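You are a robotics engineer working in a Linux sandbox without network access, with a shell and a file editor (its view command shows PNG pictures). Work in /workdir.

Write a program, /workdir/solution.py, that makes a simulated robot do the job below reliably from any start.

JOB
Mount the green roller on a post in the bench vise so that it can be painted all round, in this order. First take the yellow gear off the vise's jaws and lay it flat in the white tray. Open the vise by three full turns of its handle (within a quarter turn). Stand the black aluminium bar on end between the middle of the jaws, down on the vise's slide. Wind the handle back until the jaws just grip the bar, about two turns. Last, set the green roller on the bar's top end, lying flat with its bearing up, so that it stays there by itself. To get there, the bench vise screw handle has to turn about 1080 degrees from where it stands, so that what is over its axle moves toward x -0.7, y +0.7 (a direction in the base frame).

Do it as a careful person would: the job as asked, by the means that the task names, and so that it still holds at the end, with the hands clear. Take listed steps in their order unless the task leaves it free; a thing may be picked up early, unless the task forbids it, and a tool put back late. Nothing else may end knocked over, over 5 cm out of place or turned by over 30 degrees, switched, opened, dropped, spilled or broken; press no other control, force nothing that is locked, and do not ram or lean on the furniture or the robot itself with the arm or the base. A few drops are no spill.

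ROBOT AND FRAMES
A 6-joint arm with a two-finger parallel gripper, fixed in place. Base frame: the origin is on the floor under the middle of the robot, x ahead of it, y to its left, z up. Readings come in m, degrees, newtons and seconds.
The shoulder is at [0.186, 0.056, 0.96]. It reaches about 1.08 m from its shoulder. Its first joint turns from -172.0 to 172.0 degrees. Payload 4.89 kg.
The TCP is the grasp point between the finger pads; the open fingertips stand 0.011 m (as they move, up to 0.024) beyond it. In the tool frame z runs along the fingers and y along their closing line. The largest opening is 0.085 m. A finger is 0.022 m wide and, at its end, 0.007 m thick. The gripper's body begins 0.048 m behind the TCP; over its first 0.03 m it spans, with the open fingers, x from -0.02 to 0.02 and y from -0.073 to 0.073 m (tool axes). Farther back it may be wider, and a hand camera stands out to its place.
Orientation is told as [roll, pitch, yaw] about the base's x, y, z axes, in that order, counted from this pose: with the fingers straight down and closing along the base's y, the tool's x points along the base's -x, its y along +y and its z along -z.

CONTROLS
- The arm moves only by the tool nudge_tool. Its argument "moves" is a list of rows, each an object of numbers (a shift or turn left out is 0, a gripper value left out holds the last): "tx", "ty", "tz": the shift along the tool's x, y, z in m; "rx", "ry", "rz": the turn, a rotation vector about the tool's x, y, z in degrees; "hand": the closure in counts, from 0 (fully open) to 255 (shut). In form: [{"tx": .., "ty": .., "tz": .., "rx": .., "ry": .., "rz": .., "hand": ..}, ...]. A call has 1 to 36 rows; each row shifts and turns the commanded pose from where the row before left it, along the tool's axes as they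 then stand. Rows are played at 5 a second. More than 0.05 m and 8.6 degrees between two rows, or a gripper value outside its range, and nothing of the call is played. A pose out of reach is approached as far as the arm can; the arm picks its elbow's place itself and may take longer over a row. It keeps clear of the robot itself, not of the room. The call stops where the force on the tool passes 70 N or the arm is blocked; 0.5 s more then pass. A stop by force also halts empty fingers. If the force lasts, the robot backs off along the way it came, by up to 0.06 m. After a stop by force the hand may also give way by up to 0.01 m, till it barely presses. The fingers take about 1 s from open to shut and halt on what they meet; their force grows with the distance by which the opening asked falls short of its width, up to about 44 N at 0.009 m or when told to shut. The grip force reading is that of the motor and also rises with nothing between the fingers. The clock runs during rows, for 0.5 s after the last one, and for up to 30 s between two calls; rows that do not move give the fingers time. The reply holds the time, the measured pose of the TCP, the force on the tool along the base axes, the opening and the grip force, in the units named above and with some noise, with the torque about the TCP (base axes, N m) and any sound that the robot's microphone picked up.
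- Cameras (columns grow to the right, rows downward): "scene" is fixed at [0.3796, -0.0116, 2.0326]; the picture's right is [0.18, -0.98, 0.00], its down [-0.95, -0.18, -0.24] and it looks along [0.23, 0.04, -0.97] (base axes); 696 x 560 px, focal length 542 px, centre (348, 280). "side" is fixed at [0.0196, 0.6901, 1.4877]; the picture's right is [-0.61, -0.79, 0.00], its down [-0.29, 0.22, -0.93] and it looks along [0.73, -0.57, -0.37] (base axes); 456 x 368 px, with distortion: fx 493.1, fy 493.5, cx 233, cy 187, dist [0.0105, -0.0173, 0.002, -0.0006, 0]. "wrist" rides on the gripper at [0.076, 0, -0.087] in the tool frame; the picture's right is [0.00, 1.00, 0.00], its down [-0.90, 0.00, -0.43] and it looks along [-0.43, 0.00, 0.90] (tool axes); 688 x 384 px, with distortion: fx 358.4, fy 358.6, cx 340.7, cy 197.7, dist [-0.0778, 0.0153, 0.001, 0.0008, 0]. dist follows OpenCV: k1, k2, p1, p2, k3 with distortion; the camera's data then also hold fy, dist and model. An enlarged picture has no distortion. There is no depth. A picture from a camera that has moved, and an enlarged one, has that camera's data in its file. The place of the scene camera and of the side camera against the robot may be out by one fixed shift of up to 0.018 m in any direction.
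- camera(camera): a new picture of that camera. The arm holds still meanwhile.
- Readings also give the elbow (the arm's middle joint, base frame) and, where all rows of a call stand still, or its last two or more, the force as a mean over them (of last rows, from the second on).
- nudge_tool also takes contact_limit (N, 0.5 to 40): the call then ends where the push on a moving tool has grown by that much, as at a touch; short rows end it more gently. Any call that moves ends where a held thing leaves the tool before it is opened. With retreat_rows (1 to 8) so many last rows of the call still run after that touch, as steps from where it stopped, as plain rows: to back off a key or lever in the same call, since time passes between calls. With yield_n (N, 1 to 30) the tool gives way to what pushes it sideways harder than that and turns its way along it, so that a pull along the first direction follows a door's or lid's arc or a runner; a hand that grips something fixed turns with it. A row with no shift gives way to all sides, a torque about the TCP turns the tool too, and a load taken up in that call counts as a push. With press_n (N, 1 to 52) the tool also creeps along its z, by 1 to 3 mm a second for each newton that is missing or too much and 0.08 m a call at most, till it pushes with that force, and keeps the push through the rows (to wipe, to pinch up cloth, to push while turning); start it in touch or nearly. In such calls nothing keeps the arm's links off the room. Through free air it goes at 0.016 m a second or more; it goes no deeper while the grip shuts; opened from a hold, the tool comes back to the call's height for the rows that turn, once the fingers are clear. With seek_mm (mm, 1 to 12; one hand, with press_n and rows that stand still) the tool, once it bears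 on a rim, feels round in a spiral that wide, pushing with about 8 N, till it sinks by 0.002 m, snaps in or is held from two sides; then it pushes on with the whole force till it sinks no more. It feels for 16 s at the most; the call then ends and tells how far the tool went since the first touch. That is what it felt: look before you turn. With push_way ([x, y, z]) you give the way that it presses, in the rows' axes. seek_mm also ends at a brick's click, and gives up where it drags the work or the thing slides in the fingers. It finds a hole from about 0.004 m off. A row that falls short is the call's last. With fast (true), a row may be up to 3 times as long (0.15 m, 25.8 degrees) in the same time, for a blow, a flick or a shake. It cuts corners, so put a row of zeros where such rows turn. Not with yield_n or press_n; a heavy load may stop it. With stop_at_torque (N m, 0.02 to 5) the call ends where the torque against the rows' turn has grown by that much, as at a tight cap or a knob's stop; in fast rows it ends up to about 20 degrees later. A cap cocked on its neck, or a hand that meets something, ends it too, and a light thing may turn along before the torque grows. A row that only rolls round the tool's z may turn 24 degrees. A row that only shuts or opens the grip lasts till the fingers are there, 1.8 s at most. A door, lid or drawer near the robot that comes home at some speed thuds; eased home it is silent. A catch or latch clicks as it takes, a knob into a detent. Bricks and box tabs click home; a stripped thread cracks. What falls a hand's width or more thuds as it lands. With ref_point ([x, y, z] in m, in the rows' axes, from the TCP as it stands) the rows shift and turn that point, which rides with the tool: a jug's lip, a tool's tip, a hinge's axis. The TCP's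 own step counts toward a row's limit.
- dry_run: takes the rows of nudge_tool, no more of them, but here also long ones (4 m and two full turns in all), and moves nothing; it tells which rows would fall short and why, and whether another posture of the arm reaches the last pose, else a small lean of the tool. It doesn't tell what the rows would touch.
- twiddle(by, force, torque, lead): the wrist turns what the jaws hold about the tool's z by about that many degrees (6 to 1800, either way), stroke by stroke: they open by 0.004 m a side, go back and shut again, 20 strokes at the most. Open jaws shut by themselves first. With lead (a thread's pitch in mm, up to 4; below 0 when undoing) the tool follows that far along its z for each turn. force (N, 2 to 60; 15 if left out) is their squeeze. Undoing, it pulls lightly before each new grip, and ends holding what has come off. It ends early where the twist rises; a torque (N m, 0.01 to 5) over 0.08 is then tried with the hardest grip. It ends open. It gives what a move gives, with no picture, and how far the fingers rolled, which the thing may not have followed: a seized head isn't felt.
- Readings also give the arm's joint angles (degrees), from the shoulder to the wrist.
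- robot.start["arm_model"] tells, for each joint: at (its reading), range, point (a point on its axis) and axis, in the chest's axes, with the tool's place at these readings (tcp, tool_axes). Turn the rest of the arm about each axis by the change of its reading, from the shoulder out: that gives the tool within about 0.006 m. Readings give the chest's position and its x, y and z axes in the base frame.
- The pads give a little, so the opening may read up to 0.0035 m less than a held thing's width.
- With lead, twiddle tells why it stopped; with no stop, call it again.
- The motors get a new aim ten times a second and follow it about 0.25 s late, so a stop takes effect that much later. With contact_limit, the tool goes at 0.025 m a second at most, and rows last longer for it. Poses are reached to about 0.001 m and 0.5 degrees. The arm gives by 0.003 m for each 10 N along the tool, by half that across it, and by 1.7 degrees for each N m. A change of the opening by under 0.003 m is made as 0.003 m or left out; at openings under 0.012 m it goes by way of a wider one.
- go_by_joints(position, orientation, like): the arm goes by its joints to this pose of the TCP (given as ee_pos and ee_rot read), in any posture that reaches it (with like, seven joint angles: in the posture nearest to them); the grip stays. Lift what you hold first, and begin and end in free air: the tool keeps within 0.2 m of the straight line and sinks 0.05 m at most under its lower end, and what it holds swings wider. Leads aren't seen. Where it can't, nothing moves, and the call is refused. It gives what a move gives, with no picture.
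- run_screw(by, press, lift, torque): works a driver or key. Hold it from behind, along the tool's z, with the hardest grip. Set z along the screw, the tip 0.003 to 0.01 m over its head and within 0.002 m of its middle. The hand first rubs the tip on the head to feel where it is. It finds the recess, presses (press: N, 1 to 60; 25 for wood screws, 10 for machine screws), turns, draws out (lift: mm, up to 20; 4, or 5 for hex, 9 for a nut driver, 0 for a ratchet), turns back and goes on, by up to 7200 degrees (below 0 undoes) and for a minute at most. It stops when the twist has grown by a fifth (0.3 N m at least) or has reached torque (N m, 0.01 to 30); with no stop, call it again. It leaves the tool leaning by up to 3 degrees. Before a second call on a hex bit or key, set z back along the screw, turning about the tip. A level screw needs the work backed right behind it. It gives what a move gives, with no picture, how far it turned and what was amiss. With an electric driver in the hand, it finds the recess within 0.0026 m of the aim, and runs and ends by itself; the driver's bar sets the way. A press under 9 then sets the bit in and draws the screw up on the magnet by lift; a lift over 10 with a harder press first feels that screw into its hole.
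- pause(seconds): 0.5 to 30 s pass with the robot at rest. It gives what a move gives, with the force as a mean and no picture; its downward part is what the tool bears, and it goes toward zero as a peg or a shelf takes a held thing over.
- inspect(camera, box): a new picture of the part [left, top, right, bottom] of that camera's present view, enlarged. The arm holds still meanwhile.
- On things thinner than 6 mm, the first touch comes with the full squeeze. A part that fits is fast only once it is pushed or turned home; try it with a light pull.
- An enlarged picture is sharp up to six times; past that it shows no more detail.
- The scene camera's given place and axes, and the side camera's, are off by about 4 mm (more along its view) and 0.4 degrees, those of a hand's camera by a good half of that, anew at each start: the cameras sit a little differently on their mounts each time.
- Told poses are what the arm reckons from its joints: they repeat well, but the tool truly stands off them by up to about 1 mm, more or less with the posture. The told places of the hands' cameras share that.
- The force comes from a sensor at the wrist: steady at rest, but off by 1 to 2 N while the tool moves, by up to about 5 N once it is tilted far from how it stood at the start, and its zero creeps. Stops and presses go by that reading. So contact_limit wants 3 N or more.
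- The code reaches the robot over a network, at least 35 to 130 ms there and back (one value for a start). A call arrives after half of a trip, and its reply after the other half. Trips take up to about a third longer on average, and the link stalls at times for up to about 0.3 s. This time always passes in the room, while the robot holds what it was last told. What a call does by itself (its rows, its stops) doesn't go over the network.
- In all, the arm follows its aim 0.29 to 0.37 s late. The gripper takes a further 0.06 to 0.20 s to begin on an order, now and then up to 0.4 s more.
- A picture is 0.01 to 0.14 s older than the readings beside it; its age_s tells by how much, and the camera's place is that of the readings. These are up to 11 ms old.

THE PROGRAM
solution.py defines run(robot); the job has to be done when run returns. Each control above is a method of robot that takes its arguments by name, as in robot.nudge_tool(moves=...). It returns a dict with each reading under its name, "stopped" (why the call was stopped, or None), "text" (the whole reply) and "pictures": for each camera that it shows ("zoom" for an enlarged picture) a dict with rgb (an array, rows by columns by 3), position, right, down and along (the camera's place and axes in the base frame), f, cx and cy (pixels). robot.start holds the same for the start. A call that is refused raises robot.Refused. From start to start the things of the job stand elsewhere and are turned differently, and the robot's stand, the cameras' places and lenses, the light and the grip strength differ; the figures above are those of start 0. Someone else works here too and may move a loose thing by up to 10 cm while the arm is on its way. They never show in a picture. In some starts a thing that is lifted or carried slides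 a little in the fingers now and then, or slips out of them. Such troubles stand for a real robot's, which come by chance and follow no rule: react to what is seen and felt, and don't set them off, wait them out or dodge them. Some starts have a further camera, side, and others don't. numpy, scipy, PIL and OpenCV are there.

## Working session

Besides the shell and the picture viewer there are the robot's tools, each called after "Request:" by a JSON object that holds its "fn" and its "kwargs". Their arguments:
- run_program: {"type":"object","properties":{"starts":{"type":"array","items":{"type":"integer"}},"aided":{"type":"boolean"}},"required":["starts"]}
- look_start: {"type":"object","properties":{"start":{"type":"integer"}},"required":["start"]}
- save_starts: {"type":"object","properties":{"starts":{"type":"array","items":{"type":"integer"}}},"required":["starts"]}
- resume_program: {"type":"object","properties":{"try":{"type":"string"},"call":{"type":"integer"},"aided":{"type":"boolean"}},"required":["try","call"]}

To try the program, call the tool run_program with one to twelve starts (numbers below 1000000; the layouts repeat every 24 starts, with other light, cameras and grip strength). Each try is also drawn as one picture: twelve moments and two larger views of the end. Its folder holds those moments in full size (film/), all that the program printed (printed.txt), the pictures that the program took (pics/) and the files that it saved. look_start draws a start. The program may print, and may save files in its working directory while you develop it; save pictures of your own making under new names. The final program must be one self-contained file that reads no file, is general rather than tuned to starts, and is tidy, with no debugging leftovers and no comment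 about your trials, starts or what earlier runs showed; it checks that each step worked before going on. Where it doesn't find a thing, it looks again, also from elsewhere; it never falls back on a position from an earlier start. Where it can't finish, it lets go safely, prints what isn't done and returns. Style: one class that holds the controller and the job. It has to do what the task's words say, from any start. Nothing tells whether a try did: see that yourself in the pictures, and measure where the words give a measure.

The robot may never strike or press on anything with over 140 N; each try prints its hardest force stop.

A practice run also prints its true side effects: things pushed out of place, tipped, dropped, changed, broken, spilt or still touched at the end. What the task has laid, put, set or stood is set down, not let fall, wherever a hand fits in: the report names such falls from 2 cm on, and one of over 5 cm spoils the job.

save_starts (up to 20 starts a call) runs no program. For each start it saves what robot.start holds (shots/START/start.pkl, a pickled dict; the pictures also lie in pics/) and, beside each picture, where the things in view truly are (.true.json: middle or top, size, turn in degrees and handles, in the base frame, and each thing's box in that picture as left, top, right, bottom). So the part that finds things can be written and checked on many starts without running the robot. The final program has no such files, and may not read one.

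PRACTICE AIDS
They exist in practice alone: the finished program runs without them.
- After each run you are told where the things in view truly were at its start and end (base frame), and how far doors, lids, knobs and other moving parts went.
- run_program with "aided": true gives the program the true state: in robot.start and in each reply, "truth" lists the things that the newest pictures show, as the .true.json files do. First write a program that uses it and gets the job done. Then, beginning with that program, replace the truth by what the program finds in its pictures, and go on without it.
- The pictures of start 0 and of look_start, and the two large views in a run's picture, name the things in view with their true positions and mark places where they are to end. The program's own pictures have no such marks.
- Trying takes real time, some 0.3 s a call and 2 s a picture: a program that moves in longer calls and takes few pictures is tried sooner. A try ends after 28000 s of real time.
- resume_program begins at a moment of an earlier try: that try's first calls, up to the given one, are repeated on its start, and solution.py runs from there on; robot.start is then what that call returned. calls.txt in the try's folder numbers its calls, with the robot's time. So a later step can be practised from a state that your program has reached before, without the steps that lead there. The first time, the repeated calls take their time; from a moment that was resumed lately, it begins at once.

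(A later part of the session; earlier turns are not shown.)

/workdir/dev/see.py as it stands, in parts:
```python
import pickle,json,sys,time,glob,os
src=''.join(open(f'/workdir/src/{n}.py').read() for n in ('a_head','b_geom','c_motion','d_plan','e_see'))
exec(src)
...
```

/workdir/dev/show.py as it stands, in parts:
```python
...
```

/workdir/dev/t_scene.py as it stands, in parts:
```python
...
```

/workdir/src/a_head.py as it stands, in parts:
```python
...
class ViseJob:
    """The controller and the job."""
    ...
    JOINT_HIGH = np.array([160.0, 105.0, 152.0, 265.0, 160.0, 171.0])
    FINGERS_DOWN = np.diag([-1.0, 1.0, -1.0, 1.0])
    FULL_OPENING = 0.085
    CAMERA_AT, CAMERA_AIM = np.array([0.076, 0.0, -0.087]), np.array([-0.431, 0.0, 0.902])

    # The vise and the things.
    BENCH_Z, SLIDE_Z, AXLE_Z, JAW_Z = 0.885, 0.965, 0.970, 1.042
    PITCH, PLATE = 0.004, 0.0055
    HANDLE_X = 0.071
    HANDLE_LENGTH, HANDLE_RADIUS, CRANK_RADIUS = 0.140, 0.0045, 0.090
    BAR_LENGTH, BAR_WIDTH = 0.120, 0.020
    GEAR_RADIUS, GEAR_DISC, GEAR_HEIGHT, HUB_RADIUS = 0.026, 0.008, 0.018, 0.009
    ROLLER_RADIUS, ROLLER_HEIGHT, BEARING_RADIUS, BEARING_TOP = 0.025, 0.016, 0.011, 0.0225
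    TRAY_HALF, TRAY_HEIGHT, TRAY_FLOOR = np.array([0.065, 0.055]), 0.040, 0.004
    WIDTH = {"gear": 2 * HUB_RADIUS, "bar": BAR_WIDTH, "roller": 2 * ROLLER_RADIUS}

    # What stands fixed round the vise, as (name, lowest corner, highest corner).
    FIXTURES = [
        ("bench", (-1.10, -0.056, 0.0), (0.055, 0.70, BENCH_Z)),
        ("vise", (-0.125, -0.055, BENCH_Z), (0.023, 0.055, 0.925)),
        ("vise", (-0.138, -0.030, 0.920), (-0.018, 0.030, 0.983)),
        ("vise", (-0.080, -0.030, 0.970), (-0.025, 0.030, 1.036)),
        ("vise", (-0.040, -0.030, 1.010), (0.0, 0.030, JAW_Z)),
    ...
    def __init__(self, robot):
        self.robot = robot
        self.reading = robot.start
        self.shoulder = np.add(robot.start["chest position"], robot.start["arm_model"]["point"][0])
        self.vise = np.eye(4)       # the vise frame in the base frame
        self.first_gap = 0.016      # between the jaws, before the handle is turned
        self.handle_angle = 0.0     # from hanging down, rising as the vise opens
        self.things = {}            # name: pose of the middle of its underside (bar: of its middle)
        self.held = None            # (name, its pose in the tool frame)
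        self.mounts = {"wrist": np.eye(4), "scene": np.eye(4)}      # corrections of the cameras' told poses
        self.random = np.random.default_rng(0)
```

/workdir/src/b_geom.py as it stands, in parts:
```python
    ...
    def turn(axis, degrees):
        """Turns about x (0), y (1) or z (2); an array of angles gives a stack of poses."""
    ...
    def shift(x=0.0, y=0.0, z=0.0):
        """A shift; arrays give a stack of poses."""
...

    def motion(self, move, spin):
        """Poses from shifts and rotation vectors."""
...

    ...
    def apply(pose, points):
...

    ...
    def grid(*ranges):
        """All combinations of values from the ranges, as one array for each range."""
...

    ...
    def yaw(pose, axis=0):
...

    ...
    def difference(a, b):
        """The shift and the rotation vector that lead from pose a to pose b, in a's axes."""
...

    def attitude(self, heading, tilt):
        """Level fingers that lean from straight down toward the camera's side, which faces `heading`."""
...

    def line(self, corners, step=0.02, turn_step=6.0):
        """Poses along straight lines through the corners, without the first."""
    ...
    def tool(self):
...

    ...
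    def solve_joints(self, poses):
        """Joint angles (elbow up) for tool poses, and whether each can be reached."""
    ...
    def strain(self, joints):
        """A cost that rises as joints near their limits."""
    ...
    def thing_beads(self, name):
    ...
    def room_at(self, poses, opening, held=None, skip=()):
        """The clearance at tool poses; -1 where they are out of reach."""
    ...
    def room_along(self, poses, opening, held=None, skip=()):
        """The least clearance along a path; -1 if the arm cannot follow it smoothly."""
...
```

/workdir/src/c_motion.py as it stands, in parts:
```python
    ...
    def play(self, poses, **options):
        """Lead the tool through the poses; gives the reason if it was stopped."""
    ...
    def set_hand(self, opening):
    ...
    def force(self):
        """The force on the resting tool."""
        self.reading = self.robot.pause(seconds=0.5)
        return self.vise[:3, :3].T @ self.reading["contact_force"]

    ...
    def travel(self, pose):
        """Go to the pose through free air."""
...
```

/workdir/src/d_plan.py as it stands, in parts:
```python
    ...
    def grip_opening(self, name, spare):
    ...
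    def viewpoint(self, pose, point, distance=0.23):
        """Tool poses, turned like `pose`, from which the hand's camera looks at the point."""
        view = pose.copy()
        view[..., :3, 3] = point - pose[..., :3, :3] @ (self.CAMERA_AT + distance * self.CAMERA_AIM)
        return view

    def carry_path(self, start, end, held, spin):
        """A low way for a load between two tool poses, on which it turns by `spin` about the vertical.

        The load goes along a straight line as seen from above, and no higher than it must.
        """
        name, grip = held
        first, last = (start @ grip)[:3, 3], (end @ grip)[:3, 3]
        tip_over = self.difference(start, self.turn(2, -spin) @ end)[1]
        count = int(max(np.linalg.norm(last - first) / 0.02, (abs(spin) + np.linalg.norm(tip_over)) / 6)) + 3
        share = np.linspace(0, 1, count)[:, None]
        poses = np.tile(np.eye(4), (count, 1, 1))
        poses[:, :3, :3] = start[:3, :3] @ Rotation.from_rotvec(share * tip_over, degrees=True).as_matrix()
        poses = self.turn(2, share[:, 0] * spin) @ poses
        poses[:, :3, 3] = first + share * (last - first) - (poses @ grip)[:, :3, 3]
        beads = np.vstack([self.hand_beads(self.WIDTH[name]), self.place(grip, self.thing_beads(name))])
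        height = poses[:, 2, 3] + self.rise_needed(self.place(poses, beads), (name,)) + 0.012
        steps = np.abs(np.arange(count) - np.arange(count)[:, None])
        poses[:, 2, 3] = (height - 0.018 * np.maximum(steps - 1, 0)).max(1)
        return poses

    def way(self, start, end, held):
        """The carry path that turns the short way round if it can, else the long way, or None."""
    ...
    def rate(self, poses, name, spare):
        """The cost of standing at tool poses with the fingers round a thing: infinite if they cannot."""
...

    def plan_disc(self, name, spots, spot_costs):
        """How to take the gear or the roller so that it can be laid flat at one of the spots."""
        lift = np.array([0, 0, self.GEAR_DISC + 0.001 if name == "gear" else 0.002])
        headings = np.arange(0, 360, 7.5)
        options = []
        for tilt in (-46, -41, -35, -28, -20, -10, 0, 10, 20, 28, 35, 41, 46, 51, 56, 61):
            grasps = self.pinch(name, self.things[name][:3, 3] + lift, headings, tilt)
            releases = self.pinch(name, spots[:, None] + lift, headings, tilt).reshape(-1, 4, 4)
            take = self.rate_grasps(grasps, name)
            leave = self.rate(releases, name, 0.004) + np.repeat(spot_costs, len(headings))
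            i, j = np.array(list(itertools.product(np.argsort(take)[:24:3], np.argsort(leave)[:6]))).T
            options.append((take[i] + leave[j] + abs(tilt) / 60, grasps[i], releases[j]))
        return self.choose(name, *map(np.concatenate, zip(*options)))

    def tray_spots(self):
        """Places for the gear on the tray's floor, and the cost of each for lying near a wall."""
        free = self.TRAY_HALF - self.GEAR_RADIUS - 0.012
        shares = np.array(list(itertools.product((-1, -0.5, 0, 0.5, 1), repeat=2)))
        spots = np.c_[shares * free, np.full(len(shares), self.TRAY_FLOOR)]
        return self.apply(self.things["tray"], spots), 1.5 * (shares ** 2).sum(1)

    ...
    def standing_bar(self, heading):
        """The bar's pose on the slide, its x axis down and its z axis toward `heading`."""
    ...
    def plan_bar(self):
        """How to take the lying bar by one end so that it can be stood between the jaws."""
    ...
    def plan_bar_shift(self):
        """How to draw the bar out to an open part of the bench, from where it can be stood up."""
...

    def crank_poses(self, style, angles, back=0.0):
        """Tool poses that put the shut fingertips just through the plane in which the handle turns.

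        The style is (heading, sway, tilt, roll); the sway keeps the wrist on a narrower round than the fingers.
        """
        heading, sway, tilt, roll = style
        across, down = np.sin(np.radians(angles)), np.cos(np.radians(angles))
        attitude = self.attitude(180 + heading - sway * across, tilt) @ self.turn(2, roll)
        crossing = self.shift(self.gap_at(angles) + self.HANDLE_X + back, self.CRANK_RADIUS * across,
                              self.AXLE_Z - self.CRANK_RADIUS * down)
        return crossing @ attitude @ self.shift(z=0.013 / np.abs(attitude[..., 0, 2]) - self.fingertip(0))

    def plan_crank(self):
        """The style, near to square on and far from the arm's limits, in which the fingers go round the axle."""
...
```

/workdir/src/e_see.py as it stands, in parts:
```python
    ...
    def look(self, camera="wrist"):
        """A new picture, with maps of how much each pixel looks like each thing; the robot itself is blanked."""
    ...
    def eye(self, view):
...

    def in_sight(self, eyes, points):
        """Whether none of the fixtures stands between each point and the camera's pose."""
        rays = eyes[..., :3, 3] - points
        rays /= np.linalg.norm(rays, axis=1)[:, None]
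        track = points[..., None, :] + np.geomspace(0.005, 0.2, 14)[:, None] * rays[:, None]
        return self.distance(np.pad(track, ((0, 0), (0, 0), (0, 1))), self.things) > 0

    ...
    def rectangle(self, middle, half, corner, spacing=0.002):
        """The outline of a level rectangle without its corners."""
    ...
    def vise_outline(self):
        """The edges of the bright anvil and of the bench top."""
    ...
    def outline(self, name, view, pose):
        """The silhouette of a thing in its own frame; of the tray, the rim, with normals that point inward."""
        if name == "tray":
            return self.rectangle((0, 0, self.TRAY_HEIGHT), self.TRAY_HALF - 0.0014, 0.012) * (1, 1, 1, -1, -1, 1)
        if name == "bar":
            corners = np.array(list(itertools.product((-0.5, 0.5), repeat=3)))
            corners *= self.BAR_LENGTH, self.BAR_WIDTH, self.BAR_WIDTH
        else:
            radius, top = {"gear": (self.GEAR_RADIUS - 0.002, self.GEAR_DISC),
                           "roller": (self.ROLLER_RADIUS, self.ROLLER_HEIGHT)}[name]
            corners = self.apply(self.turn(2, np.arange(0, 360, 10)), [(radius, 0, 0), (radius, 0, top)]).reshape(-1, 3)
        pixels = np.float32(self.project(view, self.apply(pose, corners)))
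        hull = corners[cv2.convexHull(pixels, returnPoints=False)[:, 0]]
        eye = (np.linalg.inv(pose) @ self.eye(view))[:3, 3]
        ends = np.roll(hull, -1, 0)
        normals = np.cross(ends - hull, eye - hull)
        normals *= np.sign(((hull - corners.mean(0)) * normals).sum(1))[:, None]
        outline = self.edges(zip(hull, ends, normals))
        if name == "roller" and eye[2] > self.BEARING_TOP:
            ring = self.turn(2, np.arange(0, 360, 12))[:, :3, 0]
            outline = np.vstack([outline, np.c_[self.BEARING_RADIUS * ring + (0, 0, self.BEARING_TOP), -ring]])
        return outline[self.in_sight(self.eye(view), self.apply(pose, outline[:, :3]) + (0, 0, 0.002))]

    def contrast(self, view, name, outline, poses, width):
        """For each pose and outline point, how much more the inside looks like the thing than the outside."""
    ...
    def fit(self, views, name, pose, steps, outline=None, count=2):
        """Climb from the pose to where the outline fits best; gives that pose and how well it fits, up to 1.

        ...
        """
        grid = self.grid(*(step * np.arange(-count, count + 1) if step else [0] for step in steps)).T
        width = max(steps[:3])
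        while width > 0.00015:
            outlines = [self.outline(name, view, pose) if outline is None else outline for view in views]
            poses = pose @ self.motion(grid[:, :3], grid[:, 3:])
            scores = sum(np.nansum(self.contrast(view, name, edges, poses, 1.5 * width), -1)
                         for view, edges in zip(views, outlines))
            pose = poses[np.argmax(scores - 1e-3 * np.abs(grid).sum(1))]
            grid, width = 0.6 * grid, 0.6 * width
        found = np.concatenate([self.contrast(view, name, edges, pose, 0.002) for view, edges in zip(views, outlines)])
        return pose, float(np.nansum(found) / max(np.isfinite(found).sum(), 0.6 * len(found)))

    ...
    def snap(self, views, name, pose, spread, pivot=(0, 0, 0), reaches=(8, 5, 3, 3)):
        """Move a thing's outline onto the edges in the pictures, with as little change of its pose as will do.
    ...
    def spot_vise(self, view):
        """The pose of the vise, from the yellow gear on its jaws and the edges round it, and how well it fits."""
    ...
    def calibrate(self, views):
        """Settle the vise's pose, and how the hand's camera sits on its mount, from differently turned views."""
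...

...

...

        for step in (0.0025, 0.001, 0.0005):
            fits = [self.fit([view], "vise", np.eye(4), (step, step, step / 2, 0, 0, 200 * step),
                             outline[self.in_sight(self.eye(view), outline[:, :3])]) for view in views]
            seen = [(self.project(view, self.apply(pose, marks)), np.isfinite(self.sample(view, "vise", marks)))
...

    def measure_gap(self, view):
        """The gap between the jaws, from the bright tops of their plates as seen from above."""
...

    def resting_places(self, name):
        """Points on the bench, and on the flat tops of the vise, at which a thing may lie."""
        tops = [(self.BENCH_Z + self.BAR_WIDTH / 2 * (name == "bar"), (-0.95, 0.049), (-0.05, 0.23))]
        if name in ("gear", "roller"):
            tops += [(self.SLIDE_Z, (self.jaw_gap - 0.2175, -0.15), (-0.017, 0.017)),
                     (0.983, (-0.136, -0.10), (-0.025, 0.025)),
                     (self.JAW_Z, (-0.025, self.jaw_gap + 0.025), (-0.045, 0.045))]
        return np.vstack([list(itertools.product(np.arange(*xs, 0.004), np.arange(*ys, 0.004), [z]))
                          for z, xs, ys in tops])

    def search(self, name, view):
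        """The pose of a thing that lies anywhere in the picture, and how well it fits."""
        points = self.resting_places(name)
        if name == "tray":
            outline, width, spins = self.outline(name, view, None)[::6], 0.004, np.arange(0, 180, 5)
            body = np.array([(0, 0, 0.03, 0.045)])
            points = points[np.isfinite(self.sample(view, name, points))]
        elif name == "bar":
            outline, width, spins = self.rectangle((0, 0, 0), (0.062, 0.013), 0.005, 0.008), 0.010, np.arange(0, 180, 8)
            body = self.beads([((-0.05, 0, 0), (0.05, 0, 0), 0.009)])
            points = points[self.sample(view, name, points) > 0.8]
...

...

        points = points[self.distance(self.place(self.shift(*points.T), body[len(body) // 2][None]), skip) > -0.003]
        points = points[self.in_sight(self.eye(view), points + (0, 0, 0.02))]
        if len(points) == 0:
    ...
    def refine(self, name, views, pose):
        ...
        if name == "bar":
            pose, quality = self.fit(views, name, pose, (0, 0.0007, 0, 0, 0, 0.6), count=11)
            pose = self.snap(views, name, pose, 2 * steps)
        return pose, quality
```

```bash
cd /workdir && python3 - <<'E'
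s=open('src/e_see.py').read()
s=s.replace('''        width = max(steps[:3])
        while width > 0.00015:
''','''        width = first_width = 1.5 * max(steps[:3])
        while width > 0.0002:
''').replace("edges, poses, 1.5 * width), -1)","edges, poses, width), -1)").replace("self.contrast(view, name, edges, pose, 0.002) for","self.contrast(view, name, edges, pose, first_width) for")
s=s.replace('''            pose, quality = self.fit(views, name, pose, (0, 0.0007, 0, 0, 0, 0.6), count=11)
''','''            groove = self.rectangle((0, 0, self.BAR_WIDTH / 2), (self.BAR_LENGTH / 2, 0.0032), 0.003)
            for fine, count in (((0, 0.0006, 0, 0, 0, 0.6), 12), ((0.0006, 0, 0, 0, 0, 0), 50)):
                outline = np.vstack([self.outline(name, views[0], pose), groove])
                pose, quality = self.fit(views, name, pose, fine, outline, count)
''').replace("pose = self.snap(views, name, pose, 2 * steps)","pose = self.snap(views, name, pose, steps / 2, reaches=(2, 2))")
open('src/e_see.py','w').write(s)
E
python3 dev/t_wrist.py | sed 's/V\[.*moved....//' ; python3 dev/t_scene.py
```

```text
008_start0 5 bar[-0.3  0.3 -0.3] 0.91 roller[-0.4  0.1  0. ] 0.96 false 0.00 0.00 0.31
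008_start8 6 bar[1.4 0.9 0.6] 0.48 roller[1.3 0.6 0. ] 0.96 false 0.26 0.00 0.19
011_start1 1 bar[ 0.1 -0.1 -0.6] 0.75 roller[ 0.4 -0.8 -0. ] 0.96 false 0.00 0.00 0.35
011_start12 2 bar[ 1.8  0.7 -0.4] 0.68 roller[-0.1 -0.7 -0. ] 0.81 false 0.00 0.00 0.29
011_start17 2 bar[-0.2  1.   0.1] 0.86 false 0.00 0.00 0.21
011_start20 9 bar[-0.7 -1.8  0.6] 0.79 roller[-0.6 -1.5  0. ] 0.91 false 0.00 0.00 0.32
011_start4 8 bar[ 0.2  0.4 -0.1] 0.83 roller[-0.7 -0.8  0. ] 0.96 false 0.00 0.00 0.22
011_start5 1 bar[0.5 1.5 0.4] 0.87 false 0.00 0.00 0.34
vise [-1.45  3.8   0.    0.    0.81  0.  ] [-20.   -15.6    0.    -0.9    0.68   0.  ] [19.8  20.6   0.    0.8   0.92  0.  ]
gear [-0.3   0.15  0.    0.    0.95  0.11] [-4.1  -1.8   0.    0.    0.67  0.06] [1.6  2.1  0.   0.   0.96 0.2 ]
roller [-2.6  -0.2   0.    0.    0.95  0.09] [-7.5  -8.1   0.    0.    0.78  0.04] [1.3  3.5  0.   0.   0.96 0.18]
bar [-1.5  -0.15  0.    0.1   0.66  1.21] [ -8.4  -11.8    0.    -1.4    0.43   0.62] [10.3   2.2   0.    1.4   0.88  1.57]
tray [-1.6  -1.25  0.   -0.4   0.79  3.34] [ -7.9  -11.6    0.    -1.5    0.39   1.85] [6.9  6.   0.   0.8  0.98 4.41]
```

```bash
cd /workdir && wc -l src/* && sed -n '/def refine/,$p' src/e_see.py && sed -n '/def fit(/,/def nearest_edges/p' src/e_see.py && python3 dev/show.py runs/011_start20 handle | grep -E "WIND|wound|tight|ANGLE|crank|vise" | cut -c1-200; cat runs/011_start20/printed.txt | head -20
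```

```text
   80 src/a_head.py
  271 src/b_geom.py
   90 src/c_motion.py
  172 src/d_plan.py
  271 src/e_see.py
  884 total
    def refine(self, name, views, pose):
        steps = np.array([0.002, 0.002, 0, 0, 0, 2.0 * (name in ("bar", "tray"))])
        pose, quality = self.fit(views, name, pose, steps)
        if name == "bar":
            groove = self.rectangle((0, 0, self.BAR_WIDTH / 2), (self.BAR_LENGTH / 2, 0.0032), 0.003)
            for fine, count in (((0, 0.0006, 0, 0, 0, 0.6), 12), ((0.0006, 0, 0, 0, 0, 0), 50)):
                outline = np.vstack([self.outline(name, views[0], pose), groove])
                pose, quality = self.fit(views, name, pose, fine, outline, count)
            pose = self.snap(views, name, pose, steps / 2, reaches=(2, 2))
        return pose, quality
    def fit(self, views, name, pose, steps, outline=None, count=2):
        """Climb from the pose to where the outline fits best; gives that pose and how well it fits, up to 1.

        The steps, `count` to each side and then ever finer, lead along x, y, z and about x, y, z of the thing.
        """
        grid = self.grid(*(step * np.arange(-count, count + 1) if step else [0] for step in steps)).T
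        width = first_width = 1.5 * max(steps[:3])
        while width > 0.0002:
            outlines = [self.outline(name, view, pose) if outline is None else outline for view in views]
            poses = pose @ self.motion(grid[:, :3], grid[:, 3:])
            scores = sum(np.nansum(self.contrast(view, name, edges, poses, width), -1)
                         for view, edges in zip(views, outlines))
            pose = poses[np.argmax(scores - 1e-3 * np.abs(grid).sum(1))]
            grid, width = 0.6 * grid, 0.6 * width
        found = np.concatenate([self.contrast(view, name, edges, pose, first_width) for view, edges in zip(views, outlines)])
        return pose, float(np.nansum(found) / max(np.isfinite(found).sum(), 0.6 * len(found)))

    def nearest_edges(self, view, name, pose, reach):
crank [ 24   0 108   0]
[53.5] crank ready | F [6.3 0.4 2.9] gap 0.0 35.7 None
[56.0] crank in | F [ 6.3 -0.6  2.3] gap 0.0 35.7 None
WIND None
[79.6] opened vise | F [ 7.7 -3.   3.1] gap 0.0 35.3 None
     T vise open handle [0.0983 0.     0.927 ] yaw -180 tilt None 1440.6
[136.4] crank ready | F [ 5.6 -0.2  3. ] gap 0.0 35.2 None
[138.7] crank in | F [ 6.5 -0.5  3.6] gap 0.0 35.1 None
WIND None
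[153.9] wound | F [6.3 0.2 3.7] gap 0.0 35.1 None
[163.9] tight | F [6.2 0.5 2.5] gap 0.0 35.7 stopped in row 8: FORCE row's line, as far along as the tool got
     T tight handle [ 0.0903 -0.026   0.935 ] yaw -180 tilt None 683.7
ANGLE 337
     T vise shut handle [ 0.0903 -0.025   0.935 ] yaw -180 tilt None 684.9
WIND None
WIND None
ANGLE 337
```

```bash
cd /workdir && python3 - <<'E'
import re
s=open('src/e_see.py').read()
s=s.replace('''    def in_sight(self, eyes, points):
        """Whether none of the fixtures stands between each point and the camera's pose."""''','''    def in_sight(self, eyes, points, name):
        """Whether nothing but the named thing stands between each point and the camera's pose."""''')
s=s.replace("((0, 0), (0, 0), (0, 1))), self.things) > 0","((0, 0), (0, 0), (0, 1))), (name,)) > 0")
s=s.replace("outline[:, :3]) + (0, 0, 0.002))]","outline[:, :3]) + (0, 0, 0.002), name)]")
s=s.replace("outline[self.in_sight(self.eye(view), outline[:, :3])]","outline[self.in_sight(self.eye(view), outline[:, :3], \"gear\")]")
s=s.replace("points + (0, 0, 0.02))]","points + (0, 0, 0.02), name)]")
s=s.replace('''        for step in (0.0025, 0.001, 0.0005):
''','''        for step in (0.002, 0.001, 0.0005):
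''')
a=s.index('    def resting_places'); b=s.index('    def search(')
s=s[:a]+'''    def resting_places(self, name):
        """Points at which a thing may lie: on the bench, and a disc also in the tray, on the vise or on the post."""
        tops = [(self.BENCH_Z + self.BAR_WIDTH / 2 * (name == "bar"), (-0.95, 0.049), (-0.05, 0.23))]
        if name in ("gear", "roller"):
            tops += [(self.SLIDE_Z, (self.jaw_gap - 0.2175, -0.15), (-0.017, 0.017)),
                     (0.983, (-0.136, -0.10), (-0.025, 0.025)),
                     (self.JAW_Z, (-0.025, self.jaw_gap + 0.025), (-0.045, 0.045))]
            if self.post is not None:
                x, y, z = self.post
                tops.append((z, (x - 0.008, x + 0.009), (y - 0.008, y + 0.009)))
        points = np.vstack([self.grid(np.arange(*xs, 0.004), np.arange(*ys, 0.004), [z]).T for z, xs, ys in tops])
        if name != "tray" and "tray" in self.things:
            points[self.in_tray(points), 2] += self.TRAY_FLOOR
        return points

    def in_tray(self, points):
        local = self.apply(np.linalg.inv(self.things["tray"]), points)
        return (np.abs(local) < (*self.TRAY_HALF, self.TRAY_HEIGHT)).all(-1)

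'''+s[b:]
open('src/e_see.py','w').write(s)

s=open('src/a_head.py').read()
s=s.replace('''        self.mounts =''','''        self.post = None            # the middle of the bar's top end, once it stands
        self.vantages = []          # where the tool has stood for a look
        self.mounts =''')
s=s.replace('''    WIDTH = {''','''    GOOD_FIT = {"vise": 0.5, "tray": 0.58, "gear": 0.5, "roller": 0.5, "bar": 0.38}
    WIDTH = {''')
s=s.replace('''    HANDLE_X = 0.071
''','''    HANDLE_X, FINGER_LAG = 0.071, 12.0
''')
open('src/a_head.py','w').write(s)

s=open('src/d_plan.py').read()
s=s.replace('''    def plan_disc(self, name, spots, spot_costs):
        """How to take the gear or the roller so that it can be laid flat at one of the spots."""
''','''    def plan_disc(self, name):
        """How to take the gear or the roller so that it can be laid flat at one of its spots."""
        spots, spot_costs = self.spots(name)
''')
s=s.replace('''    def tray_spots(self):
        """Places for the gear on the tray's floor, and the cost of each for lying near a wall."""
''','''    def spots(self, name):
        """Places for the roller on the post or for the gear in the tray, where those near a wall cost more."""
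        if name == "roller":
            return self.post[None], np.zeros(1)
''')
s=s.replace("(name,)) + 0.012","(name,)) + 0.016")
s=s.replace('''    def crank_poses(''','''    def goals(self, name):
        """The poses in which a thing is where the job wants it, and their costs."""
        if name == "bar":
            return self.standing_bar(np.array([90, 270, 0, 180])), np.array([0, 0, 2, 2])
        spots, costs = self.spots(name)
        spins = self.turn(2, np.arange(0, 360, 7.5))
        return (self.shift(*spots.T)[:, None] @ spins).reshape(-1, 4, 4), np.repeat(costs, len(spins))

    def parking_places(self, name):
        """Poses on the open bench in which a thing can be laid aside, and their costs."""
        x, y, spin = self.grid(np.arange(-0.28, -0.50, -0.03), (-0.01, 0.01, 0.03), range(0, 360, 15))
        poses = self.shift(x, y, self.BENCH_Z + self.BAR_WIDTH / 2 * (name == "bar")) @ self.turn(2, spin)
        room = self.distance(self.place(poses, self.thing_beads(name)), (name, "bench"))
        return poses, np.where(room > 0.01, 10 * np.exp(-room.clip(0) / 0.02), np.inf)

    def plan_release(self, goals, costs):
        """The way that brings the load to the best of the goals, and the tool's pose there; or None."""
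        name, grip = self.held
        releases = goals @ np.linalg.inv(grip)
        move, spin = (np.linalg.norm(part, axis=1) for part in self.difference(self.tool, releases))
        costs = costs + self.rate(releases, name, 0.004) + move / 0.1 + spin / 20
        for index in np.argsort(costs)[:min(60, np.isfinite(costs).sum())]:
            path = self.way(self.tool, releases[index], self.held)
            if path is not None:
                return path, releases[index]
        return None

    def crank_poses(''')
open('src/d_plan.py','w').write(s)
E
cat > src/f_job.py <<'E'

    # ------------------------------------------------------------------- finding

    def look_at(self, point, name=None, tilt=25, headings=range(0, 360, 15), roll=None):
        """Look at the point from a new place, with the fingers near that tilt; at 25 the camera looks straight down."""
        heading, lean, distance = self.grid(headings, (0, -10, 10, -20, 20, -35, 33, -50), (0.22, 0.28))
        poses = self.viewpoint(self.attitude(heading, tilt + lean), point, distance[:, None])
        joints = self.solve_joints(poses)[0]
        cost = np.abs(lean) / 8 + 10 * distance + self.strain(joints) + np.abs(joints - self.joints).sum(1) / 150
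        for vantage in self.vantages:
            cost += np.exp(-np.linalg.norm(poses[:, :3, 3] - vantage, axis=1) / 0.03)
        if roll is not None:
            cost += np.abs(joints[:, 5] - roll) / 20
        cost += 10 * ~self.in_sight(poses @ self.shift(*self.CAMERA_AT), np.add(point, (0, 0, 0.02)), name)
        if not self.held and self.opening < self.FULL_OPENING - 0.003:
            self.set_hand(self.FULL_OPENING)
        cost[self.room_at(poses, self.opening, self.held) < 0.03] = np.inf
        if np.isinf(cost.min()):
            return self.look()
        self.travel(poses[cost.argmin()])
        self.vantages.append(self.tool[:3, 3])
        return self.look()

    def survey(self):
        """Find the vise from afar and measure it from near by; then find the loose things."""
        for aside in (0.12, -0.24, 0.12):
            scene = self.look("scene")
            from_afar, quality = self.spot_vise(scene)
            if quality > self.GOOD_FIT["vise"]:
                break
            self.move(self.tool @ self.shift(y=aside), contact_limit=10)
        else:
            raise RuntimeError("the vise is not to be seen")
        self.vise = from_afar
        self.glimpse(scene)
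        views = []
        for roll in np.copysign(1, self.joints[5]) * np.array([110, 0, -110, -55, 55]):
            view = self.look_at((-0.04, 0, 1.0), "gear", roll=roll)
            pose, quality = self.fit([view], "vise", np.eye(4), (0.005, 0.005, 0, 0, 0, 0.4), self.vise_outline(), 5)
            if quality > self.GOOD_FIT["vise"]:
                self.vise = self.vise @ pose
                views.append(view)
            if len(views) == 3:
                break
        if len(views) < 2:
            raise RuntimeError("the vise cannot be made out from near by")
        self.calibrate(views)
        self.mounts["scene"] = np.linalg.inv(scene["pose"]) @ self.vise @ np.linalg.inv(from_afar) @ scene["pose"]
        for name in ("bar", "roller", "tray"):
            if name == "tray" or name not in self.things:
                self.find(name)

    def glimpse(self, scene):
        """Note roughly where the loose things lie."""
        for name in ("tray", "gear", "roller", "bar"):
            pose, quality = self.search(name, scene)
            if quality > 0.35:
                self.things[name] = pose

    def places_to_look(self, name):
        """Where a thing was last, where the scene camera sees it, and then all along the bench."""
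        if name in self.things:
            yield self.things[name][:3, 3]
        for x, y in ((-0.02, 0.10), (-0.22, 0.0), (-0.42, 0.0), (-0.62, 0.0), (-0.05, -0.04)):
            pose, quality = self.search(name, self.look("scene"))
            if quality > 0.3:
                yield pose[:3, 3]
            yield np.array([x, y, self.BENCH_Z])

    def find(self, name):
        """Measure from near by where a thing lies."""
        for point in self.places_to_look(name):
            for _ in range(2):
                pose, quality = self.search(name, self.look_at(point, name))
                if quality < self.GOOD_FIT[name]:
                    break
                self.things[name] = pose
                if np.linalg.norm(pose[:3, 3] - point) < 0.05:
                    return pose
                point = pose[:3, 3]
        raise RuntimeError(f"the {name} is not to be found")

    def has_moved(self, name):
        """Whether a thing no longer shows at its place to the hand's camera, where that stands now."""
        pose, quality = self.refine(name, [self.look()], self.things[name])
        move, spin = self.difference(self.things[name], pose)
        limit = 0.008 if name == "tray" else 0.005
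        return quality < self.GOOD_FIT[name] or np.linalg.norm(move) > limit or np.linalg.norm(spin) > 5

    def has_slid(self):
        """Whether the load has slid or turned between the pads; if so, its new seat is noted."""
        name, grip = self.held
        pads = self.apply(np.linalg.inv(grip), [(0, 0, 0.015)])[0]
        seen = self.snap([self.look()], name, self.tool @ grip, np.array([0.003, 0.001, 0.003, 0, 6, 1]), pads,
                         (24, 14, 8, 5, 3, 3) if name == "roller" else (12, 8, 5, 3, 3))
        move, spin = self.difference(self.tool @ grip, seen)
        move[1] = spin[0] = spin[2] = 0
        if np.linalg.norm(move) < 0.0035 and abs(spin[1]) < (1.5 if name == "bar" else 5):
            return False
        self.held = name, grip @ self.motion(move, spin)
        return True

    # ------------------------------------------------------------------ handling

    def widest(self, pose, name):
        """The opening, wide if there is room, with which the fingers come down round a thing or leave it."""
        for spare in (0.012, 0.008, 0.005):
            opening = self.grip_opening(name, spare)
            if self.room_along(self.shift(z=np.array([0.002, 0.015, 0.035])) @ pose, opening, skip=(name,)) > 0.002:
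                return opening
        return self.grip_opening(name, 0.003)

    def rise(self):
        self.move(self.shift(z=0.04) @ self.tool, step=0.01)

    def plan_transfer(self, name):
        """A grasp, the way for the load, the tool's pose at its end, and whether that is the thing's goal."""
        plan = self.plan_bar() if name == "bar" else self.plan_disc(name)
        if plan:
            return plan[0], self.way(*plan, (name, np.linalg.inv(plan[0]) @ self.things[name])), plan[1], True
        plan = self.plan_bar_shift() if name == "bar" else None
        if plan:
            return plan[0], self.shift(z=0.004) @ self.line(plan, 0.008), plan[1], False
        raise RuntimeError(f"the arm cannot bring the {name} from where it lies to its place")

    def take(self, name):
        """Find a thing and grip it; gives the rest of what `plan_transfer` gives."""
        last_place = np.full(3, np.inf)
        for _ in range(6):
            place = self.find(name)[:3, 3]
            lay_still, last_place = np.linalg.norm(place - last_place) < 0.003, place
            grasp, *rest = self.plan_transfer(name)
            opening = self.widest(grasp, name)
            self.set_hand(opening)
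            self.travel(self.shift(z=0.035) @ grasp)
            if not lay_still and self.has_moved(name):
                continue
            if not self.move(grasp, step=0.005, contact_limit=8):
                self.set_hand(0)
                if abs(self.opening - self.WIDTH[name]) < 0.005:
                    spin = 0 if name == "bar" else self.yaw(grasp, 1) - 90 - self.yaw(self.things[name])
                    self.held = name, np.linalg.inv(grasp) @ self.things[name] @ self.turn(2, spin)
                    return rest
                self.set_hand(opening)
            self.rise()
        raise RuntimeError(f"the fingers get no hold of the {name}")

    def has_lost_load(self):
        """Whether the load has slipped out; if so, it is noted as lying below the hand, and the hand rises."""
        name, grip = self.held
        if self.opening > self.WIDTH[name] - 0.007 and "left the tool" not in (self.reading["stopped"] or ""):
            return False
        self.things[name] = self.shift(*(self.tool @ grip)[:2, 3], self.BENCH_Z)
        self.held = None
        self.reading = self.robot.pause(seconds=1.5)
        self.rise()
        return True

    def lower(self, release):
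        """Lower the load till it rests on something; whether that is at the height that was meant."""
        if self.tool[2, 3] > release[2, 3] + 0.008:
            self.move(self.shift(z=0.006) @ release, step=0.005, contact_limit=5)
            if self.has_lost_load():
                return False
        touched = self.move(self.shift(z=-0.008) @ release, step=0.0008, contact_limit=3.5)
        return not self.has_lost_load() and bool(touched) and self.tool[2, 3] < release[2, 3] + 0.018

    def let_go(self):
        name, grip = self.held
        self.things[name], self.held = self.tool @ grip, None
        self.set_hand(self.widest(self.tool, name))
        self.rise()

    def deliver(self, path, release, to_goal):
        """Bring the load along the path and set it down, minding slides; whether it was set down at its goal."""
        name = self.held[0]
        for attempt in range(8):
            stopped = self.move(path[0], step=0.012) or self.play(path[1:])
            if self.has_lost_load():
                return False
            if name == "gear":
                astray = to_goal and attempt == 0 and self.has_moved("tray")
                if astray:
                    self.find("tray")
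            else:
                astray = to_goal and self.has_slid()
            if not stopped and not astray:
                if self.lower(release) and not (to_goal and name == "bar" and self.has_slid()):
                    self.let_go()
                    return to_goal
                if not self.held:
                    return False
                self.move(self.shift(z=0.004) @ self.tool)
            plan = to_goal and attempt < 5 and self.plan_release(*self.goals(name))
            to_goal = bool(plan)
            plan = plan or self.plan_release(*self.parking_places(name))
            if not plan:
                break
            path, release = plan
        raise RuntimeError(f"the {name} cannot be set down")

    def bring(self, name, is_placed):
        """Take a thing to its goal, and again if it slips out on the way or does not stay there."""
        for _ in range(6):
            if self.deliver(*self.take(name)) and is_placed():
                return
        raise RuntimeError(f"the {name} does not stay in its place")

    # ---------------------------------------------------------------- the handle

    def wind(self, style, end):
        """Push the handle round to the angle with the shut fingers, which stay at it."""
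        sense = np.sign(end - self.handle_angle)
        first, last = self.handle_angle - 25 * sense, end - self.FINGER_LAG * sense
        self.set_hand(0)
        self.travel(self.crank_poses(style, first, 0.04))
        stopped = (self.move(self.crank_poses(style, first), step=0.005, contact_limit=8)
                   or self.play(self.crank_poses(style, np.linspace(first, last, int(abs(last - first) / 10) + 2)[1:])))
        if stopped:
            raise RuntimeError(f"the handle cannot be wound ({stopped})")
        self.handle_angle = end

    def leave_handle(self, style, sense):
        angle = self.handle_angle - (self.FINGER_LAG + 8) * sense
        self.move(self.crank_poses(style, angle), self.crank_poses(style, angle, 0.04))

    def push_on_handle(self, style, angle):
        """Close the vise to the angle, and tell how hard the resting fingers then push the handle on."""
        self.play(self.crank_poses(style, np.full(5, angle + self.FINGER_LAG)))
        self.handle_angle = angle
        along = self.turn(0, angle)[:3, 1]
        return along @ self.vise[:3, :3].T @ self.reading["contact_force"]

    def look_at_gap(self):
        return self.measure_gap(self.look_at((self.jaw_gap / 2, 0, self.JAW_Z)))

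    # ------------------------------------------------------------------- the job

    def clear_jaws(self):
        self.bring("gear", lambda: self.in_tray(self.find("gear")[None, :3, 3])[0])

    def open_vise(self):
        style, gap = self.plan_crank(), self.look_at_gap()
        for _ in range(3):
            sense = np.sign(1080 - self.handle_angle)
            self.wind(style, 1080)
            self.leave_handle(style, sense)
            turned = 360 * (self.look_at_gap() - gap) / self.PITCH
            if abs(turned - 1080) < 150:
                return
            self.handle_angle = turned
        raise RuntimeError("the jaws do not follow the handle")

    def bar_stands(self):
        """Whether the bar is seen to stand on the slide between the middle of the jaws; its place is noted."""
        for tilt in (-30, -10):
            view = self.look_at((self.jaw_gap / 2, 0, self.JAW_Z), "bar", tilt, (82, 90, 98, 262, 270, 278))
            pose, quality = self.fit([view], "bar", self.standing_bar(90), (0, 0.001, 0.002, 0, 0, 0))
            if quality > 0.5:
                self.things["bar"] = self.snap([view], "bar", pose, np.array([0, 0.002, 0.003, 0, 0, 0]))
                self.post = self.things["bar"][:3, 3] + (0, 0, self.BAR_LENGTH / 2)
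                return True
        return False

    def stand_bar(self):
        self.bring("bar", self.bar_stands)

    def close_vise(self):
        style = self.plan_crank()
        touch = 360 * (self.BAR_WIDTH - self.first_gap) / self.PITCH
        self.wind(style, touch + 66)
        pushes = []
        for angle in touch + np.arange(60, -91, -6):
            pushes.append(self.push_on_handle(style, angle))
            gripped = len(pushes) > 5 and pushes[-1] > np.median(pushes[:5]) + 3.5
            if gripped:
                break
        self.leave_handle(style, -1)
        if not gripped or abs(self.look_at_gap() - self.BAR_WIDTH) > 0.002 or not self.bar_stands():
            raise RuntimeError("the jaws do not grip the bar")

    def mount_roller(self):
        self.bring("roller", lambda: np.linalg.norm(self.find("roller")[:3, 3] - self.post) < 0.009)

    def withdraw(self):
        """Set down what is still held, and take the hand away."""
        if self.held:
            plan = self.plan_release(*self.parking_places(self.held[0]))
            if plan:
                self.deliver(*plan, False)
        if self.held:
            self.move(self.shift(z=-0.3) @ self.tool, step=0.004, contact_limit=5)
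            self.let_go()
        self.move(self.tool @ self.shift(z=-0.04), contact_limit=10)

    def run(self):
        steps = [("find the vise and the things", self.survey),
                 ("lay the gear in the tray", self.clear_jaws),
                 ("open the vise by three turns", self.open_vise),
                 ("stand the bar between the jaws", self.stand_bar),
                 ("wind the jaws onto the bar", self.close_vise),
                 ("set the roller on the bar", self.mount_roller)]
        try:
            while steps:
                steps[0][1]()
                steps.pop(0)
            print("The roller is mounted on the bar.")
        except (RuntimeError, self.robot.Refused) as trouble:
            print(f"Stopped: {trouble}. Not done: {'; '.join(words for words, _ in steps)}.")
        try:
            self.withdraw()
        except (RuntimeError, self.robot.Refused) as trouble:
            print(f"The hand could not withdraw: {trouble}.")


def run(robot):
    ViseJob(robot).run()
E
cat > dev/logwrap.py <<'E'


# ---- development logging
def run(robot):
    import traceback, time, functools
    np.set_printoptions(precision=4, suppress=True, linewidth=200)
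    f = open('log.txt', 'w'); depth = [0]
    def short(j, x):
        if isinstance(x, np.ndarray):
            if x.shape == (4, 4): return f"P{(1000*x[:3,3]).round(1)} y{j.yaw(x):.0f} t{np.degrees(np.arccos(np.clip(abs(x[2,2]),0,1))):.1f}"
            return str(x) if x.size < 8 else f"arr{x.shape}"
        if isinstance(x, dict): return x.get('camera', 'dict')
        if isinstance(x, (list, tuple)): return '(' + ', '.join(short(j, y) for y in x[:6]) + ')'
        if isinstance(x, float): return f"{x:.4g}"
        return 'fn' if callable(x) else str(x)[:45]
    class Counting:
        n = 0
        def __getattr__(s, k):
            v = getattr(robot, k)
            if k in ('nudge_tool', 'camera', 'pause', 'inspect'):
                def call(**kw):
                    Counting.n += 1; r = v(**kw)
                    if r.get('stopped'): print('  ' * depth[0], f"#{Counting.n} STOP", r['stopped'][:70], np.round(r['contact_force'], 1), r['finger_gap'], file=f)
                    if k != 'camera' and 'truth' in r: Counting.truth = r['truth']
                    return r
                return call
            return v
    def wrap(name):
        inner = getattr(ViseJob, name)
        def outer(j, *a, **k):
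            t = time.process_time(); depth[0] += 1; extra = ''
            try: r = inner(j, *a, **k)
            finally: depth[0] -= 1
            if name == 'refine' and depth[0] and job.in_search: return r
            if name in ('has_slid', 'take') and j.held: extra = f"grip {(1000*j.held[1][:3,3]).round(1)} load {short(j, j.tool @ j.held[1])} gap {j.opening:.4f} {j.reading['finger_force']}N"
            if name in ('calibrate',): extra = f"vise {short(j, j.vise)} {j.yaw(j.vise):.2f} mount {j.difference(np.eye(4), j.mounts['wrist'])}"
            if name in ('lower',): extra = f"dz {1000*(j.tool[2,3]-a[0][2,3]):.1f}"
            if name in ('bar_stands',): extra = f"post {j.post}"
            if name in ('look_at',): extra = f"tool {short(j, j.tool)}"
            if name in ('has_lost_load',) and not r: return r
            print('  ' * depth[0], f"#{Counting.n} [{j.reading['time']:.0f}] {name}", *[short(j, x) for x in a if not isinstance(x, (dict, list)) and name not in ('deliver','plan_release','push_on_handle','wind')], '->', short(j, r), extra, f"({time.process_time()-t:.1f}s)", file=f, flush=True)
            return r
        setattr(ViseJob, name, outer)
    search = ViseJob.search
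    def search2(j, *a):
        j.in_search = True
        try: return search(j, *a)
        finally: j.in_search = False
    ViseJob.search = search2; ViseJob.in_search = False
    for name in ('spot_vise calibrate search refine look_at find has_moved has_slid plan_transfer take has_lost_load lower deliver '
                 'plan_release plan_crank wind push_on_handle look_at_gap bar_stands').split(): wrap(name)
    job = ViseJob(Counting())
    try: job.run()
    except Exception: traceback.print_exc(file=f); print(traceback.format_exc()[-400:])
    f.close()
E
cat > build.sh <<'E'
#!/bin/bash
cd /workdir; cat src/a_head.py src/b_geom.py src/c_motion.py src/d_plan.py src/e_see.py src/f_job.py > solution.py
[ "$1" = dev ] && cat dev/logwrap.py >> solution.py
python3 -c "import ast;ast.parse(open('/workdir/solution.py').read())"
E
chmod +x build.sh; ./build.sh dev; sed -i "s/'d_plan','e_see')/'d_plan','e_see','f_job')/" dev/see.py; wc -l solution.py
```

```text
1298 solution.py
```

Request:
{"fn": "run_program", "kwargs": {"starts": [0]}}

```text
start 0: the program ran to its end; ended at 0 s after 1 calls; force stops 0; side effects: none; picture: runs/013_start0/film.png
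truly, at the start (base frame, m): printed gear middle [0.615, -0.092, 1.051], turned -135.0 degrees; flake tray top [1.05, 0.336, 0.889], turned -45.0 degrees; bench vise screw handle middle [0.553, -0.147, 0.927], turned to 360.0 degrees (shut -1080.0, open 5400.0); profile offcut middle [0.867, 0.181, 0.895], turned -162.0 degrees; bench vise jaws top [0.61, -0.091, 0.977], turned -135.0 degrees; printed roller middle [0.962, 0.255, 0.893], turned -135.0 degrees
truly, at the end (base frame, m): printed gear middle [0.615, -0.092, 1.051], turned -135.0 degrees; flake tray top [1.05, 0.336, 0.889], turned -45.0 degrees; bench vise screw handle middle [0.553, -0.147, 0.927], turned to 360.0 degrees (shut -1080.0, open 5400.0); profile offcut middle [0.867, 0.181, 0.895], turned -162.0 degrees; bench vise jaws top [0.61, -0.091, 0.977], turned -135.0 degrees; printed roller middle [0.962, 0.255, 0.893], turned -135.0 degrees
truly, parts that move: bench vise screw handle turns from -1080 (shut) to 5400 (open) degrees: 360 at the start, 360 to 360 on the way, 360 at the end
, None])
  File "solution.py", line 461, in viewpoint
    view[..., :3, 3] = point - pose[..., :3, :3] @ (self.CAMERA_AT + distance * self.CAMERA_AIM)
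                               ~~~~~~~~~~~~~~~~~~^~~~~~~~~~~~~~~~~~~~~~~~~~~~~~~~~~~~~~~~~~~~~~~
ValueError: matmul: Input operand 1 has a mismatch in its core dimension 0, with gufunc signature (n?,k),(k,m?)->(n?,m?) (size 384 is different from 3)
```

```bash
cd /workdir && python3 - <<'E'
s=open('src/d_plan.py').read()
s=s.replace('''        view = pose.copy()
        view[..., :3, 3] = point - pose[..., :3, :3] @ (self.CAMERA_AT + distance * self.CAMERA_AIM)
        return view
''','''        ahead = self.CAMERA_AT + np.multiply.outer(distance, self.CAMERA_AIM)
        return self.shift(*point) @ self.shift(*-pose[..., :3, 3].T) @ pose @ self.shift(*-ahead.T)
''')
open('src/d_plan.py','w').write(s)
s=open('src/f_job.py').read()
s=s.replace("point, distance[:, None])","point, distance)")
open('src/f_job.py','w').write(s)
E
./build.sh dev
```

```text
(no output)
```

Request:
{"fn": "run_program", "kwargs": {"starts": [0]}}

```text
start 0: the program ran to its end; ended at 277 s after 117 calls; force stops 0; side effects: none; picture: runs/014_start0/film.png
truly, at the start (base frame, m): printed gear middle [0.615, -0.092, 1.051], turned -135.0 degrees; flake tray top [1.05, 0.336, 0.889], turned -45.0 degrees; bench vise screw handle middle [0.553, -0.147, 0.927], turned to 360.0 degrees (shut -1080.0, open 5400.0); profile offcut middle [0.867, 0.181, 0.895], turned -162.0 degrees; bench vise jaws top [0.61, -0.091, 0.977], turned -135.0 degrees; printed roller middle [0.962, 0.255, 0.893], turned -135.0 degrees
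truly, at the end (base frame, m): printed gear middle [1.035, 0.331, 0.898], turned -139.0 degrees; flake tray top [1.05, 0.336, 0.889], turned -45.0 degrees; bench vise screw handle middle [0.534, -0.134, 0.933], turned to 688.7 degrees (shut -1080.0, open 5400.0); profile offcut middle [0.605, -0.092, 1.025], turned 135.0 degrees; bench vise jaws top [0.61, -0.091, 0.977], turned -135.0 degrees; printed roller middle [0.605, -0.091, 1.093], turned 165.0 degrees; second printed roller bearing middle [0.605, -0.091, 1.104], slid to 0.0 (shut 0.0, open 0.006); bench vise jaw middle [0.626, -0.074, 0.965], slid to 0.0077 (shut -0.012, open 0.06); green-trim printer print button middle [0.911, -0.174, 1.296], slid to -0.0 (shut 0.0, open 0.003); green-trim printer home button middle [0.93, -0.155, 1.296], slid to -0.0 (shut 0.0, open 0.003); green-trim printer unload button middle [0.949, -0.136, 1.296], slid to -0.0 (shut 0.0, open 0.003); green-trim printer load button middle [0.968, -0.116, 1.296], slid to -0.0 (shut 0.0, open 0.003); green-trim printer heat button middle [0.987, -0.097, 1.296], slid to -0.0 (shut 0.0, open 0.003); green-trim printer print head middle [0.975, -0.063, 1.103], slid to 0.0 (shut -0.08, open 0.14); test cube middle [0.912, -0.042, 0.973], turned -125.0 degrees; green-trim printer power switch middle [0.899, -0.296, 0.96], turned to -12.0 degrees (shut -12.0, open 12.0)
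truly, parts that move: bench vise screw handle turns from -1080 (shut) to 5400 (open) degrees: 360 at the start, 360 to 1438.1 on the way, 688.7 at the end; bench vise jaw slides from -12 (shut) to 60 (open) mm: 4 at the start, 4 to 16 on the way, 7.7 at the end; green-trim printer bed slides from -20 (shut) to 120 (open) mm: -0 at the start, -0 to -0 on the way, -0 at the end; green-trim printer print head slides from -80 (shut) to 140 (open) mm: 0 at the start, 0 to 0 on the way, 0 at the end; green-trim printer print button slides from 0 (shut) to 3 (open) mm: -0 at the start, -0 to -0 on the way, -0 at the end; green-trim printer home button slides from 0 (shut) to 3 (open) mm: -0 at the start, -0 to -0 on the way, -0 at the end; green-trim printer gantry slides from -90 (shut) to 95 (open) mm: -0 at the start, -0 to -0 on the way, -0 at the end; green-trim printer unload button slides from 0 (shut) to 3 (open) mm: -0 at the start, -0 to -0 on the way, -0 at the end
The roller is mounted on the bar.
```

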